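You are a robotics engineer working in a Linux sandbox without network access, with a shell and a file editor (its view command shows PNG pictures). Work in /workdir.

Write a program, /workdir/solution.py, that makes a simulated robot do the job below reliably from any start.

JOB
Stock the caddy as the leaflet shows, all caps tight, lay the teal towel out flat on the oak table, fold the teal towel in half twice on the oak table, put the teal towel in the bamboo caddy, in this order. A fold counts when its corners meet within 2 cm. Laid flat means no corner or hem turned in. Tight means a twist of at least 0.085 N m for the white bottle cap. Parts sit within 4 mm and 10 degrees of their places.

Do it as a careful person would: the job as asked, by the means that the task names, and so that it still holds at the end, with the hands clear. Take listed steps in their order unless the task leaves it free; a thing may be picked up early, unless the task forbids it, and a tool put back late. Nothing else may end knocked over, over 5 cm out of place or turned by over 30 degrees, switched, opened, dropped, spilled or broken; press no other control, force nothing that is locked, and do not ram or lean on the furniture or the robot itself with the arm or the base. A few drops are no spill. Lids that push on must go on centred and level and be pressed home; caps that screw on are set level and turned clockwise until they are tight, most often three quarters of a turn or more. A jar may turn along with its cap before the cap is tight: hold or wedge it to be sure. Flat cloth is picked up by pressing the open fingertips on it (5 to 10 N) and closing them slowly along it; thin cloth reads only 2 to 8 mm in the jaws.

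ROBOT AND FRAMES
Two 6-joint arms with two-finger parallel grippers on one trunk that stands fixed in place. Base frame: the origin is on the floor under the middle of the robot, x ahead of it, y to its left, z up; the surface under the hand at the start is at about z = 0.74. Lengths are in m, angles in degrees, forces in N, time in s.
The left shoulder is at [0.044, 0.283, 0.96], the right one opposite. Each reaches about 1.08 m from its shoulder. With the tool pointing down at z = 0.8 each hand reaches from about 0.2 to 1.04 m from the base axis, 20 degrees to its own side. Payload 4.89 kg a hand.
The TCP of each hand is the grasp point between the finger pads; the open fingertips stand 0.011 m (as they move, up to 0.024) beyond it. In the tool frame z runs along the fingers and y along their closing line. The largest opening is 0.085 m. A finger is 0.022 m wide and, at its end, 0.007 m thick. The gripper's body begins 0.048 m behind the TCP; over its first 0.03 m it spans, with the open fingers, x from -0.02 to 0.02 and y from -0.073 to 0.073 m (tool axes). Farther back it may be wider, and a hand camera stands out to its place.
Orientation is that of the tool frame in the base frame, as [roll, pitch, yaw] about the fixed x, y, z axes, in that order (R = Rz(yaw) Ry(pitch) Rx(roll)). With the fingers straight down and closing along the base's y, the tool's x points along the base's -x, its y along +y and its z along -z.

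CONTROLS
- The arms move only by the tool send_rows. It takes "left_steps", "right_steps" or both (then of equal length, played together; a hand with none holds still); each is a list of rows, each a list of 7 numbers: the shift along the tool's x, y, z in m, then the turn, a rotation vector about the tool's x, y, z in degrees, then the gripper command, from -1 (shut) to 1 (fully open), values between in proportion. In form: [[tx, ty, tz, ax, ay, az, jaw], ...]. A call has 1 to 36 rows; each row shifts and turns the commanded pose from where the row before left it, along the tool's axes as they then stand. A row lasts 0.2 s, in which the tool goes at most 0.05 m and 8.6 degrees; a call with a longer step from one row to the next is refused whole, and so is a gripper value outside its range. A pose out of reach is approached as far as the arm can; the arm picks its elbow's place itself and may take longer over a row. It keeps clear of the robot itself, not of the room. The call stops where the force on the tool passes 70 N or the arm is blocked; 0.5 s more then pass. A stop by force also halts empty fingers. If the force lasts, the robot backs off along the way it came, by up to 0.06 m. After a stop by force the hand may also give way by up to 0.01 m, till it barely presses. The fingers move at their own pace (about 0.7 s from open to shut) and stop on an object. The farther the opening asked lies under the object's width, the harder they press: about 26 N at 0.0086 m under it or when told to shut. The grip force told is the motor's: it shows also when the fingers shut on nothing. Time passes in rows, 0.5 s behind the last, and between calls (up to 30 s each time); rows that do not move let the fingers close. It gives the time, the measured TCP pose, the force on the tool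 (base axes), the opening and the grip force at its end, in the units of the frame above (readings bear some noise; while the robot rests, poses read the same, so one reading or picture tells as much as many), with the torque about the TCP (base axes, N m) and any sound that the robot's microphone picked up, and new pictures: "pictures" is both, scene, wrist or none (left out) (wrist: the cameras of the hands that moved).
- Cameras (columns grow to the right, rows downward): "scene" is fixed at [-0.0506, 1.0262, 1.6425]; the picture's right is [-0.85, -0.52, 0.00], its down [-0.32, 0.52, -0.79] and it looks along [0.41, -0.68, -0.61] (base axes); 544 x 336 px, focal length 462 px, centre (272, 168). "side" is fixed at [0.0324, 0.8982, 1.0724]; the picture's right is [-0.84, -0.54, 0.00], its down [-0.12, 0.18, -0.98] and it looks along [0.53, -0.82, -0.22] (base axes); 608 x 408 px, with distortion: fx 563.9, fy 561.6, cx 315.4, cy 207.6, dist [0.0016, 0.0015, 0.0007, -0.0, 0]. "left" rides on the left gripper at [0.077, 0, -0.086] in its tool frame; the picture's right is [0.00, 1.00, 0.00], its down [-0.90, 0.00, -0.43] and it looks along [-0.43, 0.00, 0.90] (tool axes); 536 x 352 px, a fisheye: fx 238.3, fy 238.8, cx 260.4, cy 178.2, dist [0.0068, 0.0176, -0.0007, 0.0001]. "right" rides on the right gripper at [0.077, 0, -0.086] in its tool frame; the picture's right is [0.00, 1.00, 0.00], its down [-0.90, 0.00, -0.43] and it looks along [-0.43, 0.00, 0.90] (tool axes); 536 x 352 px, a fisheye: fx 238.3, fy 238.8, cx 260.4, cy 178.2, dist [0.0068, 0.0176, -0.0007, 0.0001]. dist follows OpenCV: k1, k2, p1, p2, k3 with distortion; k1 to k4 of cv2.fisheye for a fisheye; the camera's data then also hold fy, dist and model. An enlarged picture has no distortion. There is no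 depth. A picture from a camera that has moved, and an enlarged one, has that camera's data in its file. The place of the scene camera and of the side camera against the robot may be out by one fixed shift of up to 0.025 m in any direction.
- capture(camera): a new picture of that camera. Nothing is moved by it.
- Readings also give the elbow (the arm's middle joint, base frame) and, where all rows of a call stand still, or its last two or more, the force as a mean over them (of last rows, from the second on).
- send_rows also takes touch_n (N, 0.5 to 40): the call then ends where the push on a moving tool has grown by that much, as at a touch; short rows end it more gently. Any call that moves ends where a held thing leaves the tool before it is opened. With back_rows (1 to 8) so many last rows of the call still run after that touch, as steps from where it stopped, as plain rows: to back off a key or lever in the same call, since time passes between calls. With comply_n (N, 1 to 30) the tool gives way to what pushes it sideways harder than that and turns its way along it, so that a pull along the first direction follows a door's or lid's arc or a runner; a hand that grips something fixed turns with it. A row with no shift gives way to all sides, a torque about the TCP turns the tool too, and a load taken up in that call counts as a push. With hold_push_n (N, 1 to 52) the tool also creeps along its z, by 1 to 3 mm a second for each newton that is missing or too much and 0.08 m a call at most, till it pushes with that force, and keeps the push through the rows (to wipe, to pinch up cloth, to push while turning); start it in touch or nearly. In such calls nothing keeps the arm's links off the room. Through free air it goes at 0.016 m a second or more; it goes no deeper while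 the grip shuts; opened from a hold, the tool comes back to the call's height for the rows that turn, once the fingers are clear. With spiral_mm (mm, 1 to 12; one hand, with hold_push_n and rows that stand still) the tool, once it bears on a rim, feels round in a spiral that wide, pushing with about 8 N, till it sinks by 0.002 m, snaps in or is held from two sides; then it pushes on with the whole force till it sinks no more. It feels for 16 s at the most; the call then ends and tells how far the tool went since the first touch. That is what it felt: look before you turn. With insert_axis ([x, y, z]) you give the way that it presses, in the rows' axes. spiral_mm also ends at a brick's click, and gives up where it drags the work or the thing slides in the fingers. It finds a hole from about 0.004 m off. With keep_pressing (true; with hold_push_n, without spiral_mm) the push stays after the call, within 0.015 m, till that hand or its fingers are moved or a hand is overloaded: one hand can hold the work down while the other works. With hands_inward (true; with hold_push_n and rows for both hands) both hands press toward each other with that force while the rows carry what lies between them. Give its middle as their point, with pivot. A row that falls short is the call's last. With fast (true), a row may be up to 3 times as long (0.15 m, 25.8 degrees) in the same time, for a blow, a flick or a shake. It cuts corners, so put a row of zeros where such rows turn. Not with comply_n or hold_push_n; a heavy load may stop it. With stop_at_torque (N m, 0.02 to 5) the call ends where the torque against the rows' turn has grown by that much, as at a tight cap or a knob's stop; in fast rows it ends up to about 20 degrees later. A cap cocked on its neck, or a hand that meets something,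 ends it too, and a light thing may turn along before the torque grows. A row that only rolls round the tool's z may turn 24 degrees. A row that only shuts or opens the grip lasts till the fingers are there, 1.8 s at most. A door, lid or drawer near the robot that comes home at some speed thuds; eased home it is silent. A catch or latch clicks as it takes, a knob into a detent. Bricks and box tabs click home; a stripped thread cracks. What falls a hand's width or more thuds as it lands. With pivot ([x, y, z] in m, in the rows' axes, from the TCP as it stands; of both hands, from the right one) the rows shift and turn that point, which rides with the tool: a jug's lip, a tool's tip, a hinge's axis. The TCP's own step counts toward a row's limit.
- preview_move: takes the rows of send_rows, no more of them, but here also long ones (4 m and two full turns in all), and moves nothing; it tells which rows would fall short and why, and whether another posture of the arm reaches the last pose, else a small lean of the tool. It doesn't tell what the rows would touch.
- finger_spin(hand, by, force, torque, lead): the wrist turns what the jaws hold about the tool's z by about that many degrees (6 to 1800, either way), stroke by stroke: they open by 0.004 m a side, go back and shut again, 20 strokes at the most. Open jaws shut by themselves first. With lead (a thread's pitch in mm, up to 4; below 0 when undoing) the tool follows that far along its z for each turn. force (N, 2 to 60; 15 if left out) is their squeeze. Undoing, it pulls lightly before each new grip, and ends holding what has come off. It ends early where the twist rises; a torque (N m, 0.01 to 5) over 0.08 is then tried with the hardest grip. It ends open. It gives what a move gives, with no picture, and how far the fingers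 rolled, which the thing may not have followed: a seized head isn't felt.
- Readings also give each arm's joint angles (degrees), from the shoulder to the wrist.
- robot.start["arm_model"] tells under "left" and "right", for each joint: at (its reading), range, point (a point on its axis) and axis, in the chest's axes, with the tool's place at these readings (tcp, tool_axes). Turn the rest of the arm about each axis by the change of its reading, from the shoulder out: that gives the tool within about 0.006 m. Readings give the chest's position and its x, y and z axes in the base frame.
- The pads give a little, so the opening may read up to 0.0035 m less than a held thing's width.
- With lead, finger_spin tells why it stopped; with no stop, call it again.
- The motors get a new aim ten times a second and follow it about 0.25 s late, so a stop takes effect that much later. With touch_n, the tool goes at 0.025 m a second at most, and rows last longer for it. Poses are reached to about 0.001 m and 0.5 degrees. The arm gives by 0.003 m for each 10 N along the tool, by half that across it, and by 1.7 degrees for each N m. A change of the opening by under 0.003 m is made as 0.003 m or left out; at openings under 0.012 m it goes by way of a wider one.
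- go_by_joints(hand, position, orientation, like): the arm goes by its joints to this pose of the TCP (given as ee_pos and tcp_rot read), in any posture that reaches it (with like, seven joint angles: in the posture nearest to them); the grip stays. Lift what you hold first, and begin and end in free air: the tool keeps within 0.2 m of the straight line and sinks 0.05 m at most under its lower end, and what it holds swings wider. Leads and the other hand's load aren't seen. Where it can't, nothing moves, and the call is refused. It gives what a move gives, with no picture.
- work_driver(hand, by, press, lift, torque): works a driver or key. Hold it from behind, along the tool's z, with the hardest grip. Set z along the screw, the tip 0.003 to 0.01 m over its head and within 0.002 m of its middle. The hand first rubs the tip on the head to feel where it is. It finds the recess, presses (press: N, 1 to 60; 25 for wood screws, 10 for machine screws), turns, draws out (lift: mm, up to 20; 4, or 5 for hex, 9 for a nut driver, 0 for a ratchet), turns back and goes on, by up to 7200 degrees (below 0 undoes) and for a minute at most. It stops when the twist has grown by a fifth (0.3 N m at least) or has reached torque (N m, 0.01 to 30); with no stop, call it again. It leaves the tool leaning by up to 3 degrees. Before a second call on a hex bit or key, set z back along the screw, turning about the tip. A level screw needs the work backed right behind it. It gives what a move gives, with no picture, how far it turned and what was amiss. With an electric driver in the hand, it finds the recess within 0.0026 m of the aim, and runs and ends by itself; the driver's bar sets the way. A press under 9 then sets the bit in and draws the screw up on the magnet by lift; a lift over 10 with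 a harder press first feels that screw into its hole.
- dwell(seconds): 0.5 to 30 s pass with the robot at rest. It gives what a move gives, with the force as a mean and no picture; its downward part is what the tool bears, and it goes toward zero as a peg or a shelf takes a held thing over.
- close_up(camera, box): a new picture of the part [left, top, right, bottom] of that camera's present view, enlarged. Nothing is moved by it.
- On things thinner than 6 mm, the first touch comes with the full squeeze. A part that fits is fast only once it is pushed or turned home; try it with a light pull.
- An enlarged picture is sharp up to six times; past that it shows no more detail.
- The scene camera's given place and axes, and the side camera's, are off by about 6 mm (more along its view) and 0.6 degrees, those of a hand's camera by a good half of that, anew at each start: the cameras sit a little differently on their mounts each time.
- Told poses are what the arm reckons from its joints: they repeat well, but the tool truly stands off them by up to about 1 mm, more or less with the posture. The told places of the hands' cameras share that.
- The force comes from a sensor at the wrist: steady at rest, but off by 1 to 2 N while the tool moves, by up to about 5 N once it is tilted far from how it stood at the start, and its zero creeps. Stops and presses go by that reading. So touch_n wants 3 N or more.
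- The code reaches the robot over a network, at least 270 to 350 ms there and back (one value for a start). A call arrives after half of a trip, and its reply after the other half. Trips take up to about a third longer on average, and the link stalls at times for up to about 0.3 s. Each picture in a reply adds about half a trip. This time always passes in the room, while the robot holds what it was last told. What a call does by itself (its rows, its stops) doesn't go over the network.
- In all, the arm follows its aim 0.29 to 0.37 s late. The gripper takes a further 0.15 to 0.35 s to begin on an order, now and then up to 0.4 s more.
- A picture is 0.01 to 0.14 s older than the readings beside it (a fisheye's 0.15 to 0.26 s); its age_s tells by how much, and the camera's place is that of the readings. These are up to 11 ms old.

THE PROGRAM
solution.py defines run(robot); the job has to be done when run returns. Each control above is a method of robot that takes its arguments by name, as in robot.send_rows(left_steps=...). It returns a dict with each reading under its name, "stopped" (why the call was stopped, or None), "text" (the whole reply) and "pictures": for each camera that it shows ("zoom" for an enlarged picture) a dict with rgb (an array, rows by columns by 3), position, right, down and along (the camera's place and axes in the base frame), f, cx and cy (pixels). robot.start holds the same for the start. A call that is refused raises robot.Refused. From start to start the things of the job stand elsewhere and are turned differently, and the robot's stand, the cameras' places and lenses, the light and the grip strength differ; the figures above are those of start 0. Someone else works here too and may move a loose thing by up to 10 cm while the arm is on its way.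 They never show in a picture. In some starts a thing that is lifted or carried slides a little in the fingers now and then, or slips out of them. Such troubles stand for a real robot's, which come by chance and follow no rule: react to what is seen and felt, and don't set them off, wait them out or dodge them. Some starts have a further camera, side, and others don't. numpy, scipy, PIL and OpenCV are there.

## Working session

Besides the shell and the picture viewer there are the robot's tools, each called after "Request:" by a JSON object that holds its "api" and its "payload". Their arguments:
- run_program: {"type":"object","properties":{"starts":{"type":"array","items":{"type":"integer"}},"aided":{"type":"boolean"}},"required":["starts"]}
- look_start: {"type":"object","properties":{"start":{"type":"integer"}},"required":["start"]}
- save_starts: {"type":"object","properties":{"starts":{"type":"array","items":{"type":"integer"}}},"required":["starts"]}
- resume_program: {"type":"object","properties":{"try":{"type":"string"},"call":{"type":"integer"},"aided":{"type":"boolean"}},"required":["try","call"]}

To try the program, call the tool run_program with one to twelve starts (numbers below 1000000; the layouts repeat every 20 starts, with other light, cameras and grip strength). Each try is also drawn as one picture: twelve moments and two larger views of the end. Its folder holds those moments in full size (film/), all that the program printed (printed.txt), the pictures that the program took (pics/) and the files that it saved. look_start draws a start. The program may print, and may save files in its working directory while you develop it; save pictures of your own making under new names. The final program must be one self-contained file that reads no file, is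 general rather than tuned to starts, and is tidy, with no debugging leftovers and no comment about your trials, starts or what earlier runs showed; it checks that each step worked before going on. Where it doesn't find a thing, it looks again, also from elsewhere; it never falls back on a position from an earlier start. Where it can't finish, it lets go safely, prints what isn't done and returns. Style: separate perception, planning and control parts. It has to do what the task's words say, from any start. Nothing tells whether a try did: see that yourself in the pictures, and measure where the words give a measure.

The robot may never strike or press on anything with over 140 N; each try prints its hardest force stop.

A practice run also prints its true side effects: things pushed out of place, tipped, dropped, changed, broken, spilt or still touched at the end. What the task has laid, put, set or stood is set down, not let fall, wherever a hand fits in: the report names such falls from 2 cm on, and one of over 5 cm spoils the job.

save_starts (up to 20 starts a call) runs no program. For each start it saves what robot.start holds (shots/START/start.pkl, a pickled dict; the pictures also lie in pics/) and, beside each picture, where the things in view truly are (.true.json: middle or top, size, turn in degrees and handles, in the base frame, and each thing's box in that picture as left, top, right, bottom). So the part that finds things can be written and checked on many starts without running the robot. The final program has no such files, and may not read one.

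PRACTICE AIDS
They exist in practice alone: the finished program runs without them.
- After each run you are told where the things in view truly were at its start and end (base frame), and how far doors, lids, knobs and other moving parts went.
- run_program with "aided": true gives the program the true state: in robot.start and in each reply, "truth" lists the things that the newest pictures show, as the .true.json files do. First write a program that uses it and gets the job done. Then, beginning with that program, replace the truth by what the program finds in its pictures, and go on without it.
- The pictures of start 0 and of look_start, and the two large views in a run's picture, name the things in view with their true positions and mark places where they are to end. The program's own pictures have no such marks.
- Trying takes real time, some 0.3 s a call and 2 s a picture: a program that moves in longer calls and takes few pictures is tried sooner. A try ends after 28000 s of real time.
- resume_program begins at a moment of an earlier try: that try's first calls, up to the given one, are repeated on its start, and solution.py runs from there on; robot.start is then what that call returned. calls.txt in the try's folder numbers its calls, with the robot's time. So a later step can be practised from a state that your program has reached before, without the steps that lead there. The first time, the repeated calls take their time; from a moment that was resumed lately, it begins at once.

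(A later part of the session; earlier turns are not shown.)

View /workdir/v/m.png

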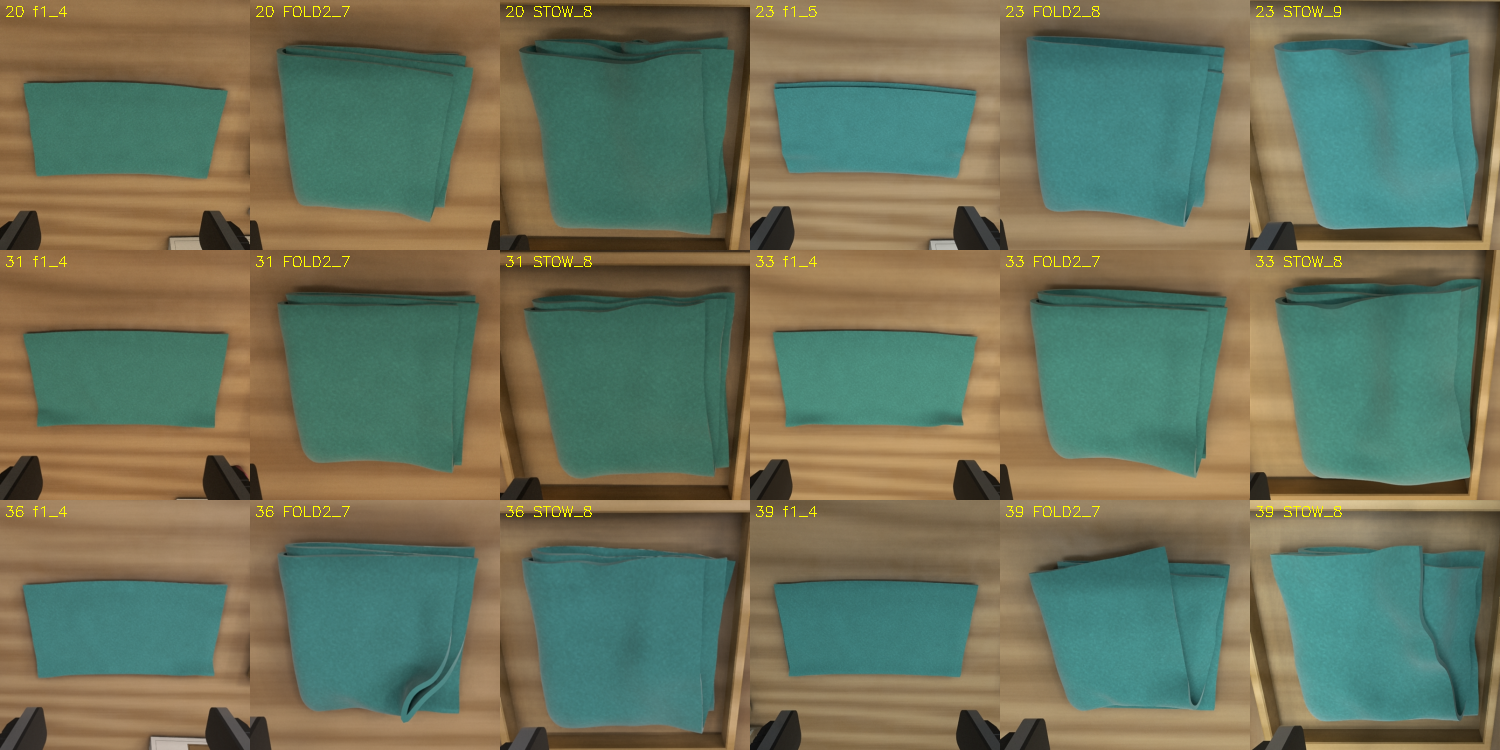

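```bash
cd /workdir && ls && wc -l src/* dev/* && cat mk.sh st.sh lg.sh
```

```text
an1.py
build.sh
dev
dl.py
e1.py
e10.py
e11.py
e2.py
e3.py
e4.py
e5.py
e6.py
e7.py
e8.py
e9.py
ev.py
fl.py
lg.sh
lib.py
log.txt
mk.sh
mont.py
mounts.pkl
o01.png
o02.png
o03.png
o04.png
o05.png
o06.png
om.py
om2.py
pics
runs
rv.sh
shots
solution.py
src
st.sh
start0
t1.py
tr.py
tr2.py
v
vw.py
xv.sh
zs.py
   200 src/a_head.py
   210 src/b_see.py
   148 src/c_parts.py
    43 src/d_table.py
   103 src/e_towel.py
   107 src/f_plan.py
   184 src/g_towel.py
   135 src/h_ctrl.py
   409 src/i_stock.py
   210 src/j_towel.py
    96 dev/base.py
   111 dev/dbg.py
     2 dev/exp.py
    34 dev/exp015.py
    14 dev/exp022.py
     4 dev/run_flat.py
     7 dev/run_fold.py
     5 dev/run_stock.py
   178 dev/tw.py
    52 dev/xb.py
  2252 total
#!/bin/bash
# src/*.py + given dev files -> solution.py
cd /workdir; for f in src/*.py "${@/#/dev/}"; do cat $f; echo; echo; done | python3 -c "
import sys,re; print(re.sub(r'\n{4,}','\n\n\n',sys.stdin.read()).rstrip())" > solution.py; python3 -c "import solution"
#!/bin/bash
# st.sh RUN pattern width
for d in runs/$1_start*; do echo "${d#*_start}: $(grep -c '== spread\|== pull' $d/log.txt) moves"; grep -E "${2:-FOLD|STOW|PRINT|Error}" $d/log.txt | sed -E 's/ +/ /g' | cut -c1-${3:-200}; done
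#!/bin/bash
# lg.sh RUN_START [from to width]
f=$1; [ -f "$f" ] || f=$(ls -d runs/*_start$1* | tail -1)/log.txt
sed -E 's/ +/ /g; s/STOP:stopped in row ([0-9]+) \((left|right) hand\): the force on the tool ch[^;]*/TOUCH/; s/np.float64//g; s/array//g; s/(\.[0-9]{4})[0-9]+/\1/g; s/hold_push_n/push/; s/touch_n/tch/' "$f" | sed -n "${2:-1},${3:-\$}p" | cut -c1-${4:-170}
```

```bash
cd /workdir && cat src/a_head.py src/e_towel.py src/g_towel.py
```

```text
"""Stock the caddy, then flatten the teal towel, fold it twice and lay it in the caddy's tray.

The file has five parts: what is known about the things, perception, planning, control, and the
job's steps, which tie the others together. Lengths are in m, angles in degrees, forces in N.
"""
import copy
import itertools
from dataclasses import dataclass, field

import cv2
import numpy as np
from scipy import ndimage
from scipy.spatial.transform import Rotation

# ======================================================================================
# The things of the job
# ======================================================================================

TABLE_Z = 0.74
CADDY_TOP_Z = TABLE_Z + 0.032
CADDY_FLOOR_Z = TABLE_Z + 0.010
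TOWEL_SIDE = 0.30

# Rectangles (middle, half sizes) in the caddy's frame, whose x runs from the tray to the pockets.
CADDY_BODY = ((0.0, 0.0), (0.145, 0.105))
TRAY = ((-0.040, 0.0), (0.097, 0.097))
POCKETS = {
    "brush": ((0.105, -0.070), (0.0132, 0.0132)),
    "jar": ((0.105, 0.0), (0.0302, 0.0302)),
    "bottle": ((0.105, 0.066), (0.0232, 0.0232)),
}


@dataclass(frozen=True)
class Part:
    """A solid of revolution that stands on its foot."""
    name: str
    profile: tuple       # (radius, height) from the foot to the top
    rims: tuple          # which points of the profile are sharp rims
    face: int            # which of them bounds the face that shows from above
    tint: tuple          # that face's log(G/R) and log(B/G)
    grip_height: float   # of the grasp point over the foot
    grip_width: float

    @property
    def tinted(self):
        """Whether its flanks stand out from wood by their colour."""
        return self.name in ("brush", "bottle", "cover")

    @property
    def height(self):
        return self.profile[-1][1]

    @property
    def radius(self):
        return max(radius for radius, _ in self.profile)


BRUSH = Part("brush", ((0.011, 0.0), (0.011, 0.045), (0.0095, 0.060), (0.013, 0.077), (0.0108, 0.077),
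                       (0.0108, 0.092), (0.008, 0.094)), (0, 3, 4, 5), 5, (-0.05, -0.07), 0.060, 0.025)
JAR = Part("jar", ((0.028, 0.0), (0.028, 0.059), (0.0255, 0.059), (0.0255, 0.0655), (0.0233, 0.0665)),
           (0, 1, 3, 4), 4, (-0.03, -0.05), 0.055, 0.056)
BOTTLE = Part("bottle", ((0.021, 0.0), (0.021, 0.079), (0.009, 0.091), (0.009, 0.102)),
              (0, 1, 2, 3), 1, (0.25, 0.08), 0.068, 0.042)
COVER = Part("cover", ((0.014, 0.0), (0.0138, 0.025), (0.011, 0.027)), (0, 1), 1, (-0.48, 0.13), 0.030, 0.028)
LID = Part("lid", ((0.029, 0.0), (0.0288, 0.014)), (0, 1), 1, (-0.21, -0.35), 0.0225, 0.058)
CAP = Part("cap", ((0.0125, 0.0), (0.0125, 0.018)), (0, 1), 1, (-0.03, -0.04), 0.0265, 0.025)

BODIES = (BRUSH, JAR, BOTTLE)
CLOSURES = (COVER, LID, CAP)
# The body that each closure goes on, and the height of its foot over that body's when it is home.
SEATS = {COVER: (BRUSH, 0.075), LID: (JAR, 0.058), CAP: (BOTTLE, 0.090)}
CAP_TWIST = 0.14      # N m at the wrist: a margin over the 0.085 that counts as tight


class Setback(Exception):
    """A step did not go as it should."""


# ======================================================================================
# Geometry
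# ======================================================================================

def vec(*items):
    return np.hstack(items).astype(float)


def unit(v):
    return v / (np.linalg.norm(v, axis=-1, keepdims=True) + 1e-12)


def dist(a, b):
    return np.linalg.norm(np.subtract(a, b), axis=-1)


def cross2(a, b):
    return a[..., 0] * b[..., 1] - a[..., 1] * b[..., 0]


def left_of(d):
    return np.stack([-d[..., 1], d[..., 0]], -1)


def heading(degrees):
    return np.stack([np.cos(np.radians(degrees)), np.sin(np.radians(degrees))], -1)


def bearing(d):
    return np.degrees(np.arctan2(d[..., 1], d[..., 0]))


def wrap(degrees, period=360):
    return (degrees + period / 2) % period - period / 2


def at_height(xy, z):
    xy = np.asarray(xy, float)
    return np.concatenate([xy[..., :2], np.full(xy.shape[:-1] + (1,), float(z))], -1)


def turn(axis, degrees):
    return Rotation.from_rotvec(np.multiply(axis, degrees), degrees=True).as_matrix()


def downward(yaw=0.0, pitch=0.0):
    """Tool axes with the fingers down; at yaw 0 they close along y, with the camera nearest the robot."""
    return turn((0, 0, 1), yaw) @ turn((0, 1, 0), pitch) @ np.diag([-1.0, 1.0, -1.0])


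def yaw_of(axes):
    return wrap(bearing(axes[:2, 1]) - 90)


def tip_length(opening):
    """How far the fingertips stand beyond the grasp point."""
    return 0.024 - 0.013 * (opening / 0.085) ** 2.5


class Grid:
    """Square cells over a rectangle of the base frame's x-y plane; rows run along x."""

    def __init__(self, low, high, cell):
        self.low, self.cell = vec(low), cell
        axes = [np.arange(a, b + cell / 2, cell) for a, b in zip(low, high)]
        self.xy = np.stack(np.meshgrid(*axes, indexing="ij"), -1)
        self.shape = self.xy.shape[:2]

    @classmethod
    def around(cls, middle, half, cell):
        return cls(vec(middle[:2]) - half, vec(middle[:2]) + half, cell)

    def read(self, values, xy):
        """The values at these places; outside, those of the nearest cell."""
        index = np.clip(np.rint((xy - self.low) / self.cell).astype(int), 0, np.subtract(self.shape, 1))
        return values[index[..., 0], index[..., 1]]

    def offsets(self, radius):
        """The offsets of a square kernel's cells from its middle."""
        steps = np.arange(-int(radius / self.cell) - 1, int(radius / self.cell) + 2) * self.cell
        return np.stack(np.meshgrid(steps, steps, indexing="ij"), -1)

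    def ring_mean(self, values, inner, outer):
        r = np.linalg.norm(self.offsets(outer), axis=-1)
        kernel = ((r >= inner) & (r <= outer)).astype(np.float32)
        return cv2.filter2D(values.astype(np.float32), -1, kernel / kernel.sum())


@dataclass
class Caddy:
    middle: np.ndarray
    yaw: float

    @property
    def axes(self):
        return np.array([heading(self.yaw), heading(self.yaw + 90)])

    def place(self, local):
        return self.middle + np.asarray(local) @ self.axes

    def pocket(self, part):
        return self.place(POCKETS[part.name][0])

    def gap(self, xy):
        """The distance of these places from the caddy's outside, 0 within it."""
        local = np.abs((xy - self.middle) @ self.axes.T)
        return np.linalg.norm(np.maximum(local - CADDY_BODY[1], 0), axis=-1)


@dataclass
class Hold:
    """How a part sits in the hand: its foot in the tool's frame, and the tool's pitch that sets it upright."""
    part: Part
    foot: np.ndarray
    pitch: float

    def pose_for(self, foot, yaw):
        axes = downward(yaw, self.pitch)
        return foot - axes @ self.foot, axes


# ======================================================================================
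# Perception: the towel
# ======================================================================================

@dataclass
class Corner:
    """A bend of the towel's outline, where two lines along it meet."""
    index: int
    point: np.ndarray
    doubt: float   # 0 for a sharp right angle between straight hems; about 1 and more for a mere bulge


def fitted_line(points):
    middle = points.mean(0)
    direction = np.linalg.svd(points - middle, full_matrices=False)[2][0]
    return middle, direction * np.sign(direction @ (points[-1] - points[0]))


def crossing(line, other):
    return line[0] + line[1] * cross2(other[0] - line[0], other[1]) / (cross2(line[1], other[1]) + 1e-9)


class Outline:
    """The towel's outline from above, anticlockwise; `whole` tells whether all of it was in view."""
    spacing = 0.002

    def __init__(self, view, middle, half, z):
        grid = Grid.around(middle, half, 0.001)
        cells = at_height(grid.xy, z)
        seen = view.sees(cells)
        mask = largest_region(ndimage.binary_opening(seen & towel_coloured(view, view.sample(cells)), iterations=2))
        if mask.sum() < 500:
            raise Setback("the towel is not in view")
        self.whole = not np.any(mask & ~ndimage.binary_erosion(seen, iterations=4))
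        contours, _ = cv2.findContours(mask.T.astype(np.uint8), cv2.RETR_EXTERNAL, cv2.CHAIN_APPROX_NONE)
        loop = ndimage.gaussian_filter1d(grid.low + contours[0][::-1, 0] * grid.cell, 1.5, axis=0, mode="wrap")
        along = vec(0, np.cumsum(dist(loop[1:], loop[:-1])))
        steps = np.arange(0, along[-1], self.spacing)
        self.points = np.stack([np.interp(steps, along, axis) for axis in loop.T], -1)
        self.middle = grid.xy[mask].mean(0)
        self.area = cross2(self.points, np.roll(self.points, -1, 0)).sum() / 2
        self.corners = self._corners()

    def stretch(self, index, start, end):
        """The points between these distances along the outline from a given one, in that order."""
        count = int(abs(end - start) / self.spacing) + 1
        return self.points[np.rint(index + np.linspace(start, end, count) / self.spacing).astype(int) % len(self.points)]

    def turning(self, near, far):
        """At each point, the angle by which the outline turns between stretches before and behind it."""
        near, far = round(near / self.spacing), round(far / self.spacing)
        before = np.roll(self.points, near, 0) - np.roll(self.points, far, 0)
        behind = np.roll(self.points, -far, 0) - np.roll(self.points, -near, 0)
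        return wrap(bearing(behind) - bearing(before))

    def _corners(self):
        bend, close, wide = self.turning(0, 0.024), self.turning(0.004, 0.016), self.turning(0.006, 0.036)
        corners = []
        for index in np.flatnonzero((bend > 35) & (bend >= ndimage.maximum_filter1d(bend, 21, mode="wrap"))):
            point = crossing(*(fitted_line(self.stretch(index, 0.006 * way, 0.030 * way)) for way in (-1, 1)))
            blunt = dist(point, self.points[index])
            doubt = (abs(close[index] - 88) + abs(wide[index] - 90)) / 60 + ramp(blunt, 0.004, 0.012) / 2
            corners.append(Corner(index, point if blunt < 0.006 else self.points[index], doubt))
        return corners

    def flat_corners(self):
        """The four corners if the towel lies flat, with nothing turned in; else None."""
        corners = sorted(sorted(self.corners, key=lambda c: c.doubt)[:4], key=lambda c: c.index)
        points = np.array([corner.point for corner in corners])
        if len(corners) < 4 or max(corner.doubt for corner in corners) > 0.5 or self.area < 0.94 * TOWEL_SIDE ** 2:
            return None
        return points if dist(points, np.roll(points, 1, 0)).min() > 0.95 * TOWEL_SIDE else None

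    def box(self, toward):
        """The corners of a folded towel, where lines along its four sides meet, anticlockwise.

        The side from the first to the second corner faces most nearly the given way.
        """
        angle = cv2.minAreaRect(self.points.astype(np.float32) * 1000)[2]
        lines = []
        for normal in heading(bearing(toward) + wrap(angle - bearing(toward), 90) + np.arange(-90, 270, 90)):
            out, along = self.points @ normal, self.points @ left_of(normal)
            share = (along - along.min()) / np.ptp(along)
            lines.append(fitted_line(self.points[(out > out.mean()) & (np.abs(share - 0.5) < 0.35)]))
        return np.array([crossing(lines[k], lines[(k + 1) % 4]) for k in range(4)])


def corner_near(view, expected, outward, z):
    """The corner of the cloth that sticks out farthest this way, near where one is expected."""
    corners = [corner.point for corner in Outline(view, expected, 0.07, z).corners
               if dist(corner.point, expected) < 0.05]
    if not corners:
        raise Setback("a corner of the towel is not where it should be")
    return max(corners, key=lambda point: point @ outward)


def rough_towel_place(views):
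    """Where most of the towel's colour shows on the table."""
    grid = Grid((0.15, -0.85), (1.0, 0.7), 0.005)
    cells = at_height(grid.xy, TABLE_Z + 0.01)
    votes = sum(view.sees(cells) * (towel_coloured(view, view.sample(cells)) - 0.5) for view in views)
    region = largest_region(ndimage.binary_opening(votes > 0, iterations=2))
    return grid.xy[region].mean(0) if region.sum() * grid.cell ** 2 > 0.006 else None
# ======================================================================================
# Planning: the towel
# ======================================================================================

SIDES = {"left": 1, "right": -1}
HEM_INSET, SIDE_INSET = 0.020, 0.022   # of a pinch from a corner's two hems
HEM_SPAN = TOWEL_SIDE - 2 * SIDE_INSET
PINCH_OPENING = 0.04

# Ways of the fingertips that hold a hem: (distance along the way, height over the table). The sheet is
# tilted before it is lowered, so that its free hem trails behind instead of tucking under.
TRAIL = [(-0.05, 0.285), (-0.02, 0.268), (0.03, 0.258), (0.08, 0.235)]   # from where the free hem comes to lie
LAY_OUT = TRAIL + [(0.14, 0.185), (0.21, 0.11), (0.26, 0.05), (0.285, 0.014)]

# The first fold: the towel is lifted by its middle line and laid down doubled, the crease leading.
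CREASE_OFFSET = 0.006       # toward the robot, since the lower half goes the longer way round as they are laid
LAY_DOUBLED = [(-0.10, 0.15), (-0.08, 0.135), (-0.04, 0.12), (0.0, 0.095), (0.035, 0.055), (0.055, 0.02)]
# The second fold's outer layer falls short of its inner one. Jaws turned a little skew the first fold to share that out.
CREASE_TWIST = 4
END_INSET = 0.032           # of the second fold's pinch from the strip's end
SECOND_FOLD_INSET = 0.060
# The second fold's arc: (share of the way, height of the fingertips, lean of the tool).
ARC_UP = [(0.06, 0.025, 0), (0.18, 0.055, 5), (0.38, 0.10, 20)]
ARC_DOWN = [(0.58, 0.115, 35), (0.8, 0.08, 50), (1.0, 0.03, 50)]
# The folded towel's way into the tray: (distance from the tray's middle, height over its floor).
INTO_TRAY = [(-0.05, 0.13), (-0.05, 0.10), (-0.02, 0.085), (0.015, 0.062), (0.04, 0.04)]


@dataclass
class Pinch:
    point: np.ndarray
    yaw: float


@dataclass
class Hem:
    """A stretch of the outline between two corners that looks like one of the towel's hems."""
    points: tuple    # where to pinch it: at its start and at its end, going anticlockwise
    normals: tuple   # outward, at those places
    doubt: float

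    @property
    def outward(self):
        return left_of(unit(self.points[0] - self.points[1]))


def fingertips_at(xy, height, axes):
    """The tool's pose whose shut fingertips stand at this place and height over the table."""
    return vec(xy, TABLE_Z + height) - tip_length(0) * axes[:, 2], axes


def leaned(direction, degrees):
    """The turn that tips the top of the tool toward this direction."""
    return turn(vec(left_of(direction), 0), degrees)


def reach_margin(hand, position, axes):
    """About how far the arm is from being stretched out in this pose."""
    wrist = position - 0.242 * axes[:, 2]
    outward = np.sqrt(max(dist(wrist[:2], SHOULDERS[hand]) ** 2 - 0.134 ** 2, 0)) - 0.1
    return 0.817 - np.hypot(outward, wrist[2] - 0.96)


def work_spot(scene):
    """The middle of the flat towel: clear of everything, and as near the robot and its middle as may be."""
    table, grid = scene.table, scene.table.grid
    side = round(TOWEL_SIDE / grid.cell) + 1
    things = ndimage.minimum_filter(np.minimum(table.thing_gap, scene.caddy.gap(grid.xy)), side)
    edge = ndimage.minimum_filter(table.edge_gap, side)
    x, y = np.moveaxis(grid.xy, -1, 0)
    merit = np.minimum(things, 0.09) + 2 * np.minimum(edge, 0.03) - 0.4 * np.abs(x - 0.50) - 0.2 * np.abs(y + 0.1)
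    merit[(y > 0) | (x < 0.49)] = -np.inf
    return grid.xy.reshape(-1, 2)[merit.argmax()]


def corner_pinch(outline, corner, way):
    """Where to pinch a corner across the hem that leaves it this way round, and that hem's outward normal."""
    along = fitted_line(outline.stretch(corner.index, 0.006 * way, 0.05 * way))[1]
    outward = -way * left_of(along)
    return corner.point + SIDE_INSET * along - HEM_INSET * outward, outward


def find_hems(outline):
    bend, hems = np.abs(outline.turning(0, 0.02)), []
    for start, end in itertools.permutations(outline.corners, 2):
        steps = (end.index - start.index) % len(bend)
        length = steps * outline.spacing
        if dist(start.point, end.point) > 0.14 and length < 0.45:
            kink = max(0, bend[(start.index + np.arange(12, steps - 11)) % len(bend)].max() - 20) / 60
            better, worse = sorted((start.doubt, end.doubt))
            doubt = (max(0, 0.275 - length) / 0.1 + max(0, length - 0.31) / 0.05 + kink
                     + min(better, 1.2) + 0.7 * min(worse, 1.2))
            hems.append(Hem(*zip(corner_pinch(outline, start, 1), corner_pinch(outline, end, -1)), doubt))
    return hems


def can_pinch(scene, hand, pinch, opening=PINCH_OPENING):
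    position, axes = fingertips_at(pinch.point, 0.0, downward(pinch.yaw))
    return (reach_margin(hand, position + vec(0, 0, 0.1), axes) > 0.01
            and scene.table.grid.read(scene.table.edge_gap, pinch.point) > 0
            and scene.clearance(position + hand_points(opening) @ axes.T) > 0.008)


def hem_pinches(hem, way):
    """Both hands' pinches for laying the towel with this hem ahead (way 1) or nearest (way -1).

    The hands are turned so that their cameras face away from one another.
    """
    swing = wrap(bearing(vec(way, 0)) - bearing(hem.outward))
    pinches = {}
    for hand, side in SIDES.items():
        end = int(side * way > 0)
        yaw = -90 * side - swing + np.clip(wrap(bearing(hem.normals[end]) - bearing(hem.outward)), -45, 45)
        pinches[hand] = Pinch(hem.points[end], np.clip(yaw, -160, 155))
    return pinches, swing


def spreading_options(scene, outline, tried):
    """Hems that both hands can take, as (cost, pinches, way); places pinched in vain cost more."""
    options = []
    for hem, way in itertools.product(find_hems(outline), (-1, 1)):
        pinches, swing = hem_pinches(hem, way)
        if abs(swing) < 105 and all(can_pinch(scene, hand, pinch) for hand, pinch in pinches.items()):
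            repeats = sum(dist(point, place) < 0.04 for point in hem.points for place in tried)
            options.append((hem.doubt + 0.4 * abs(swing) / 90 + 0.3 * repeats, pinches, way))
    return sorted(options, key=lambda option: option[0])


def pulling_options(scene, outline, direction, tried):
    """Corners by which the right hand can pull the towel this way, the foremost first."""
    options = []
    for corner, way in itertools.product(outline.corners, (-1, 1)):
        point, outward = corner_pinch(outline, corner, way)
        pinch = Pinch(point, wrap(bearing(outward) - 90 - 45, 180) + 45)
        if can_pinch(scene, "right", pinch):
            repeats = sum(dist(point, place) < 0.02 for place in tried)
            lead = (corner.point - outline.middle) @ direction
            options.append((min(corner.doubt, 1.2) - 12 * lead + 0.3 * abs(outward @ direction) + 0.7 * repeats, pinch))
    return [pinch for _, pinch in sorted(options, key=lambda option: option[0])]


def hem_poses(middle, height, span, yaw=0.0):
    """Both hands' poses that hold a hem level about this middle; they lean outward where they must to reach."""
    for lean in range(0, 41, 5):
        poses = {hand: fingertips_at(middle + side * span / 2 * heading(yaw + 90), height,
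                                     leaned(vec(-1, 0), lean) @ downward(yaw - 90 * side))
                 for hand, side in SIDES.items()}
        if all(reach_margin(hand, *pose) > 0.03 for hand, pose in poses.items()):
            break
    return poses


def hem_path(origin, way, stations, span):
    poses = [hem_poses(origin + vec(way * along, 0), height, span) for along, height in stations]
    return {hand: [pose[hand] for pose in poses] for hand in SIDES}


def crease_pinches(corners):
    """Both hands' pinches at the middles of the flat towel's left and right hems."""
    left, right = (corners[half].mean(0) for half in np.argsort(-corners[:, 1]).reshape(2, 2))
    along = unit(left - right)
    ahead = -left_of(along)
    return {hand: Pinch(middle - side * SIDE_INSET * along - CREASE_OFFSET * ahead,
                        bearing(ahead) - 90 * side + CREASE_TWIST)
            for (hand, side), middle in zip(SIDES.items(), (left, right))}


def arc_path(start, end, stations):
    way = unit(end - start)
    return [fingertips_at(start + share * (end - start), height, leaned(way, lean) @ downward(bearing(way) - 90))
            for share, height, lean in stations]


def bundle_pinch(box):
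    """Where to take the twice folded towel: toward its loose corners, closing along the second fold's way."""
    way = unit(box[0] + box[1] - box[2] - box[3])
    return Pinch(box[1] - 0.05 * way - 0.053 * left_of(way), bearing(way) - 90)


def tray_path(caddy):
    """Poses that lay the hanging bundle down in the tray, its open side away from the pockets."""
    rise = CADDY_FLOOR_Z - TABLE_Z
    return [fingertips_at(caddy.place(TRAY[0] + vec(-0.022, along)), rise + height, downward(caddy.yaw))
            for along, height in INTO_TRAY]
```

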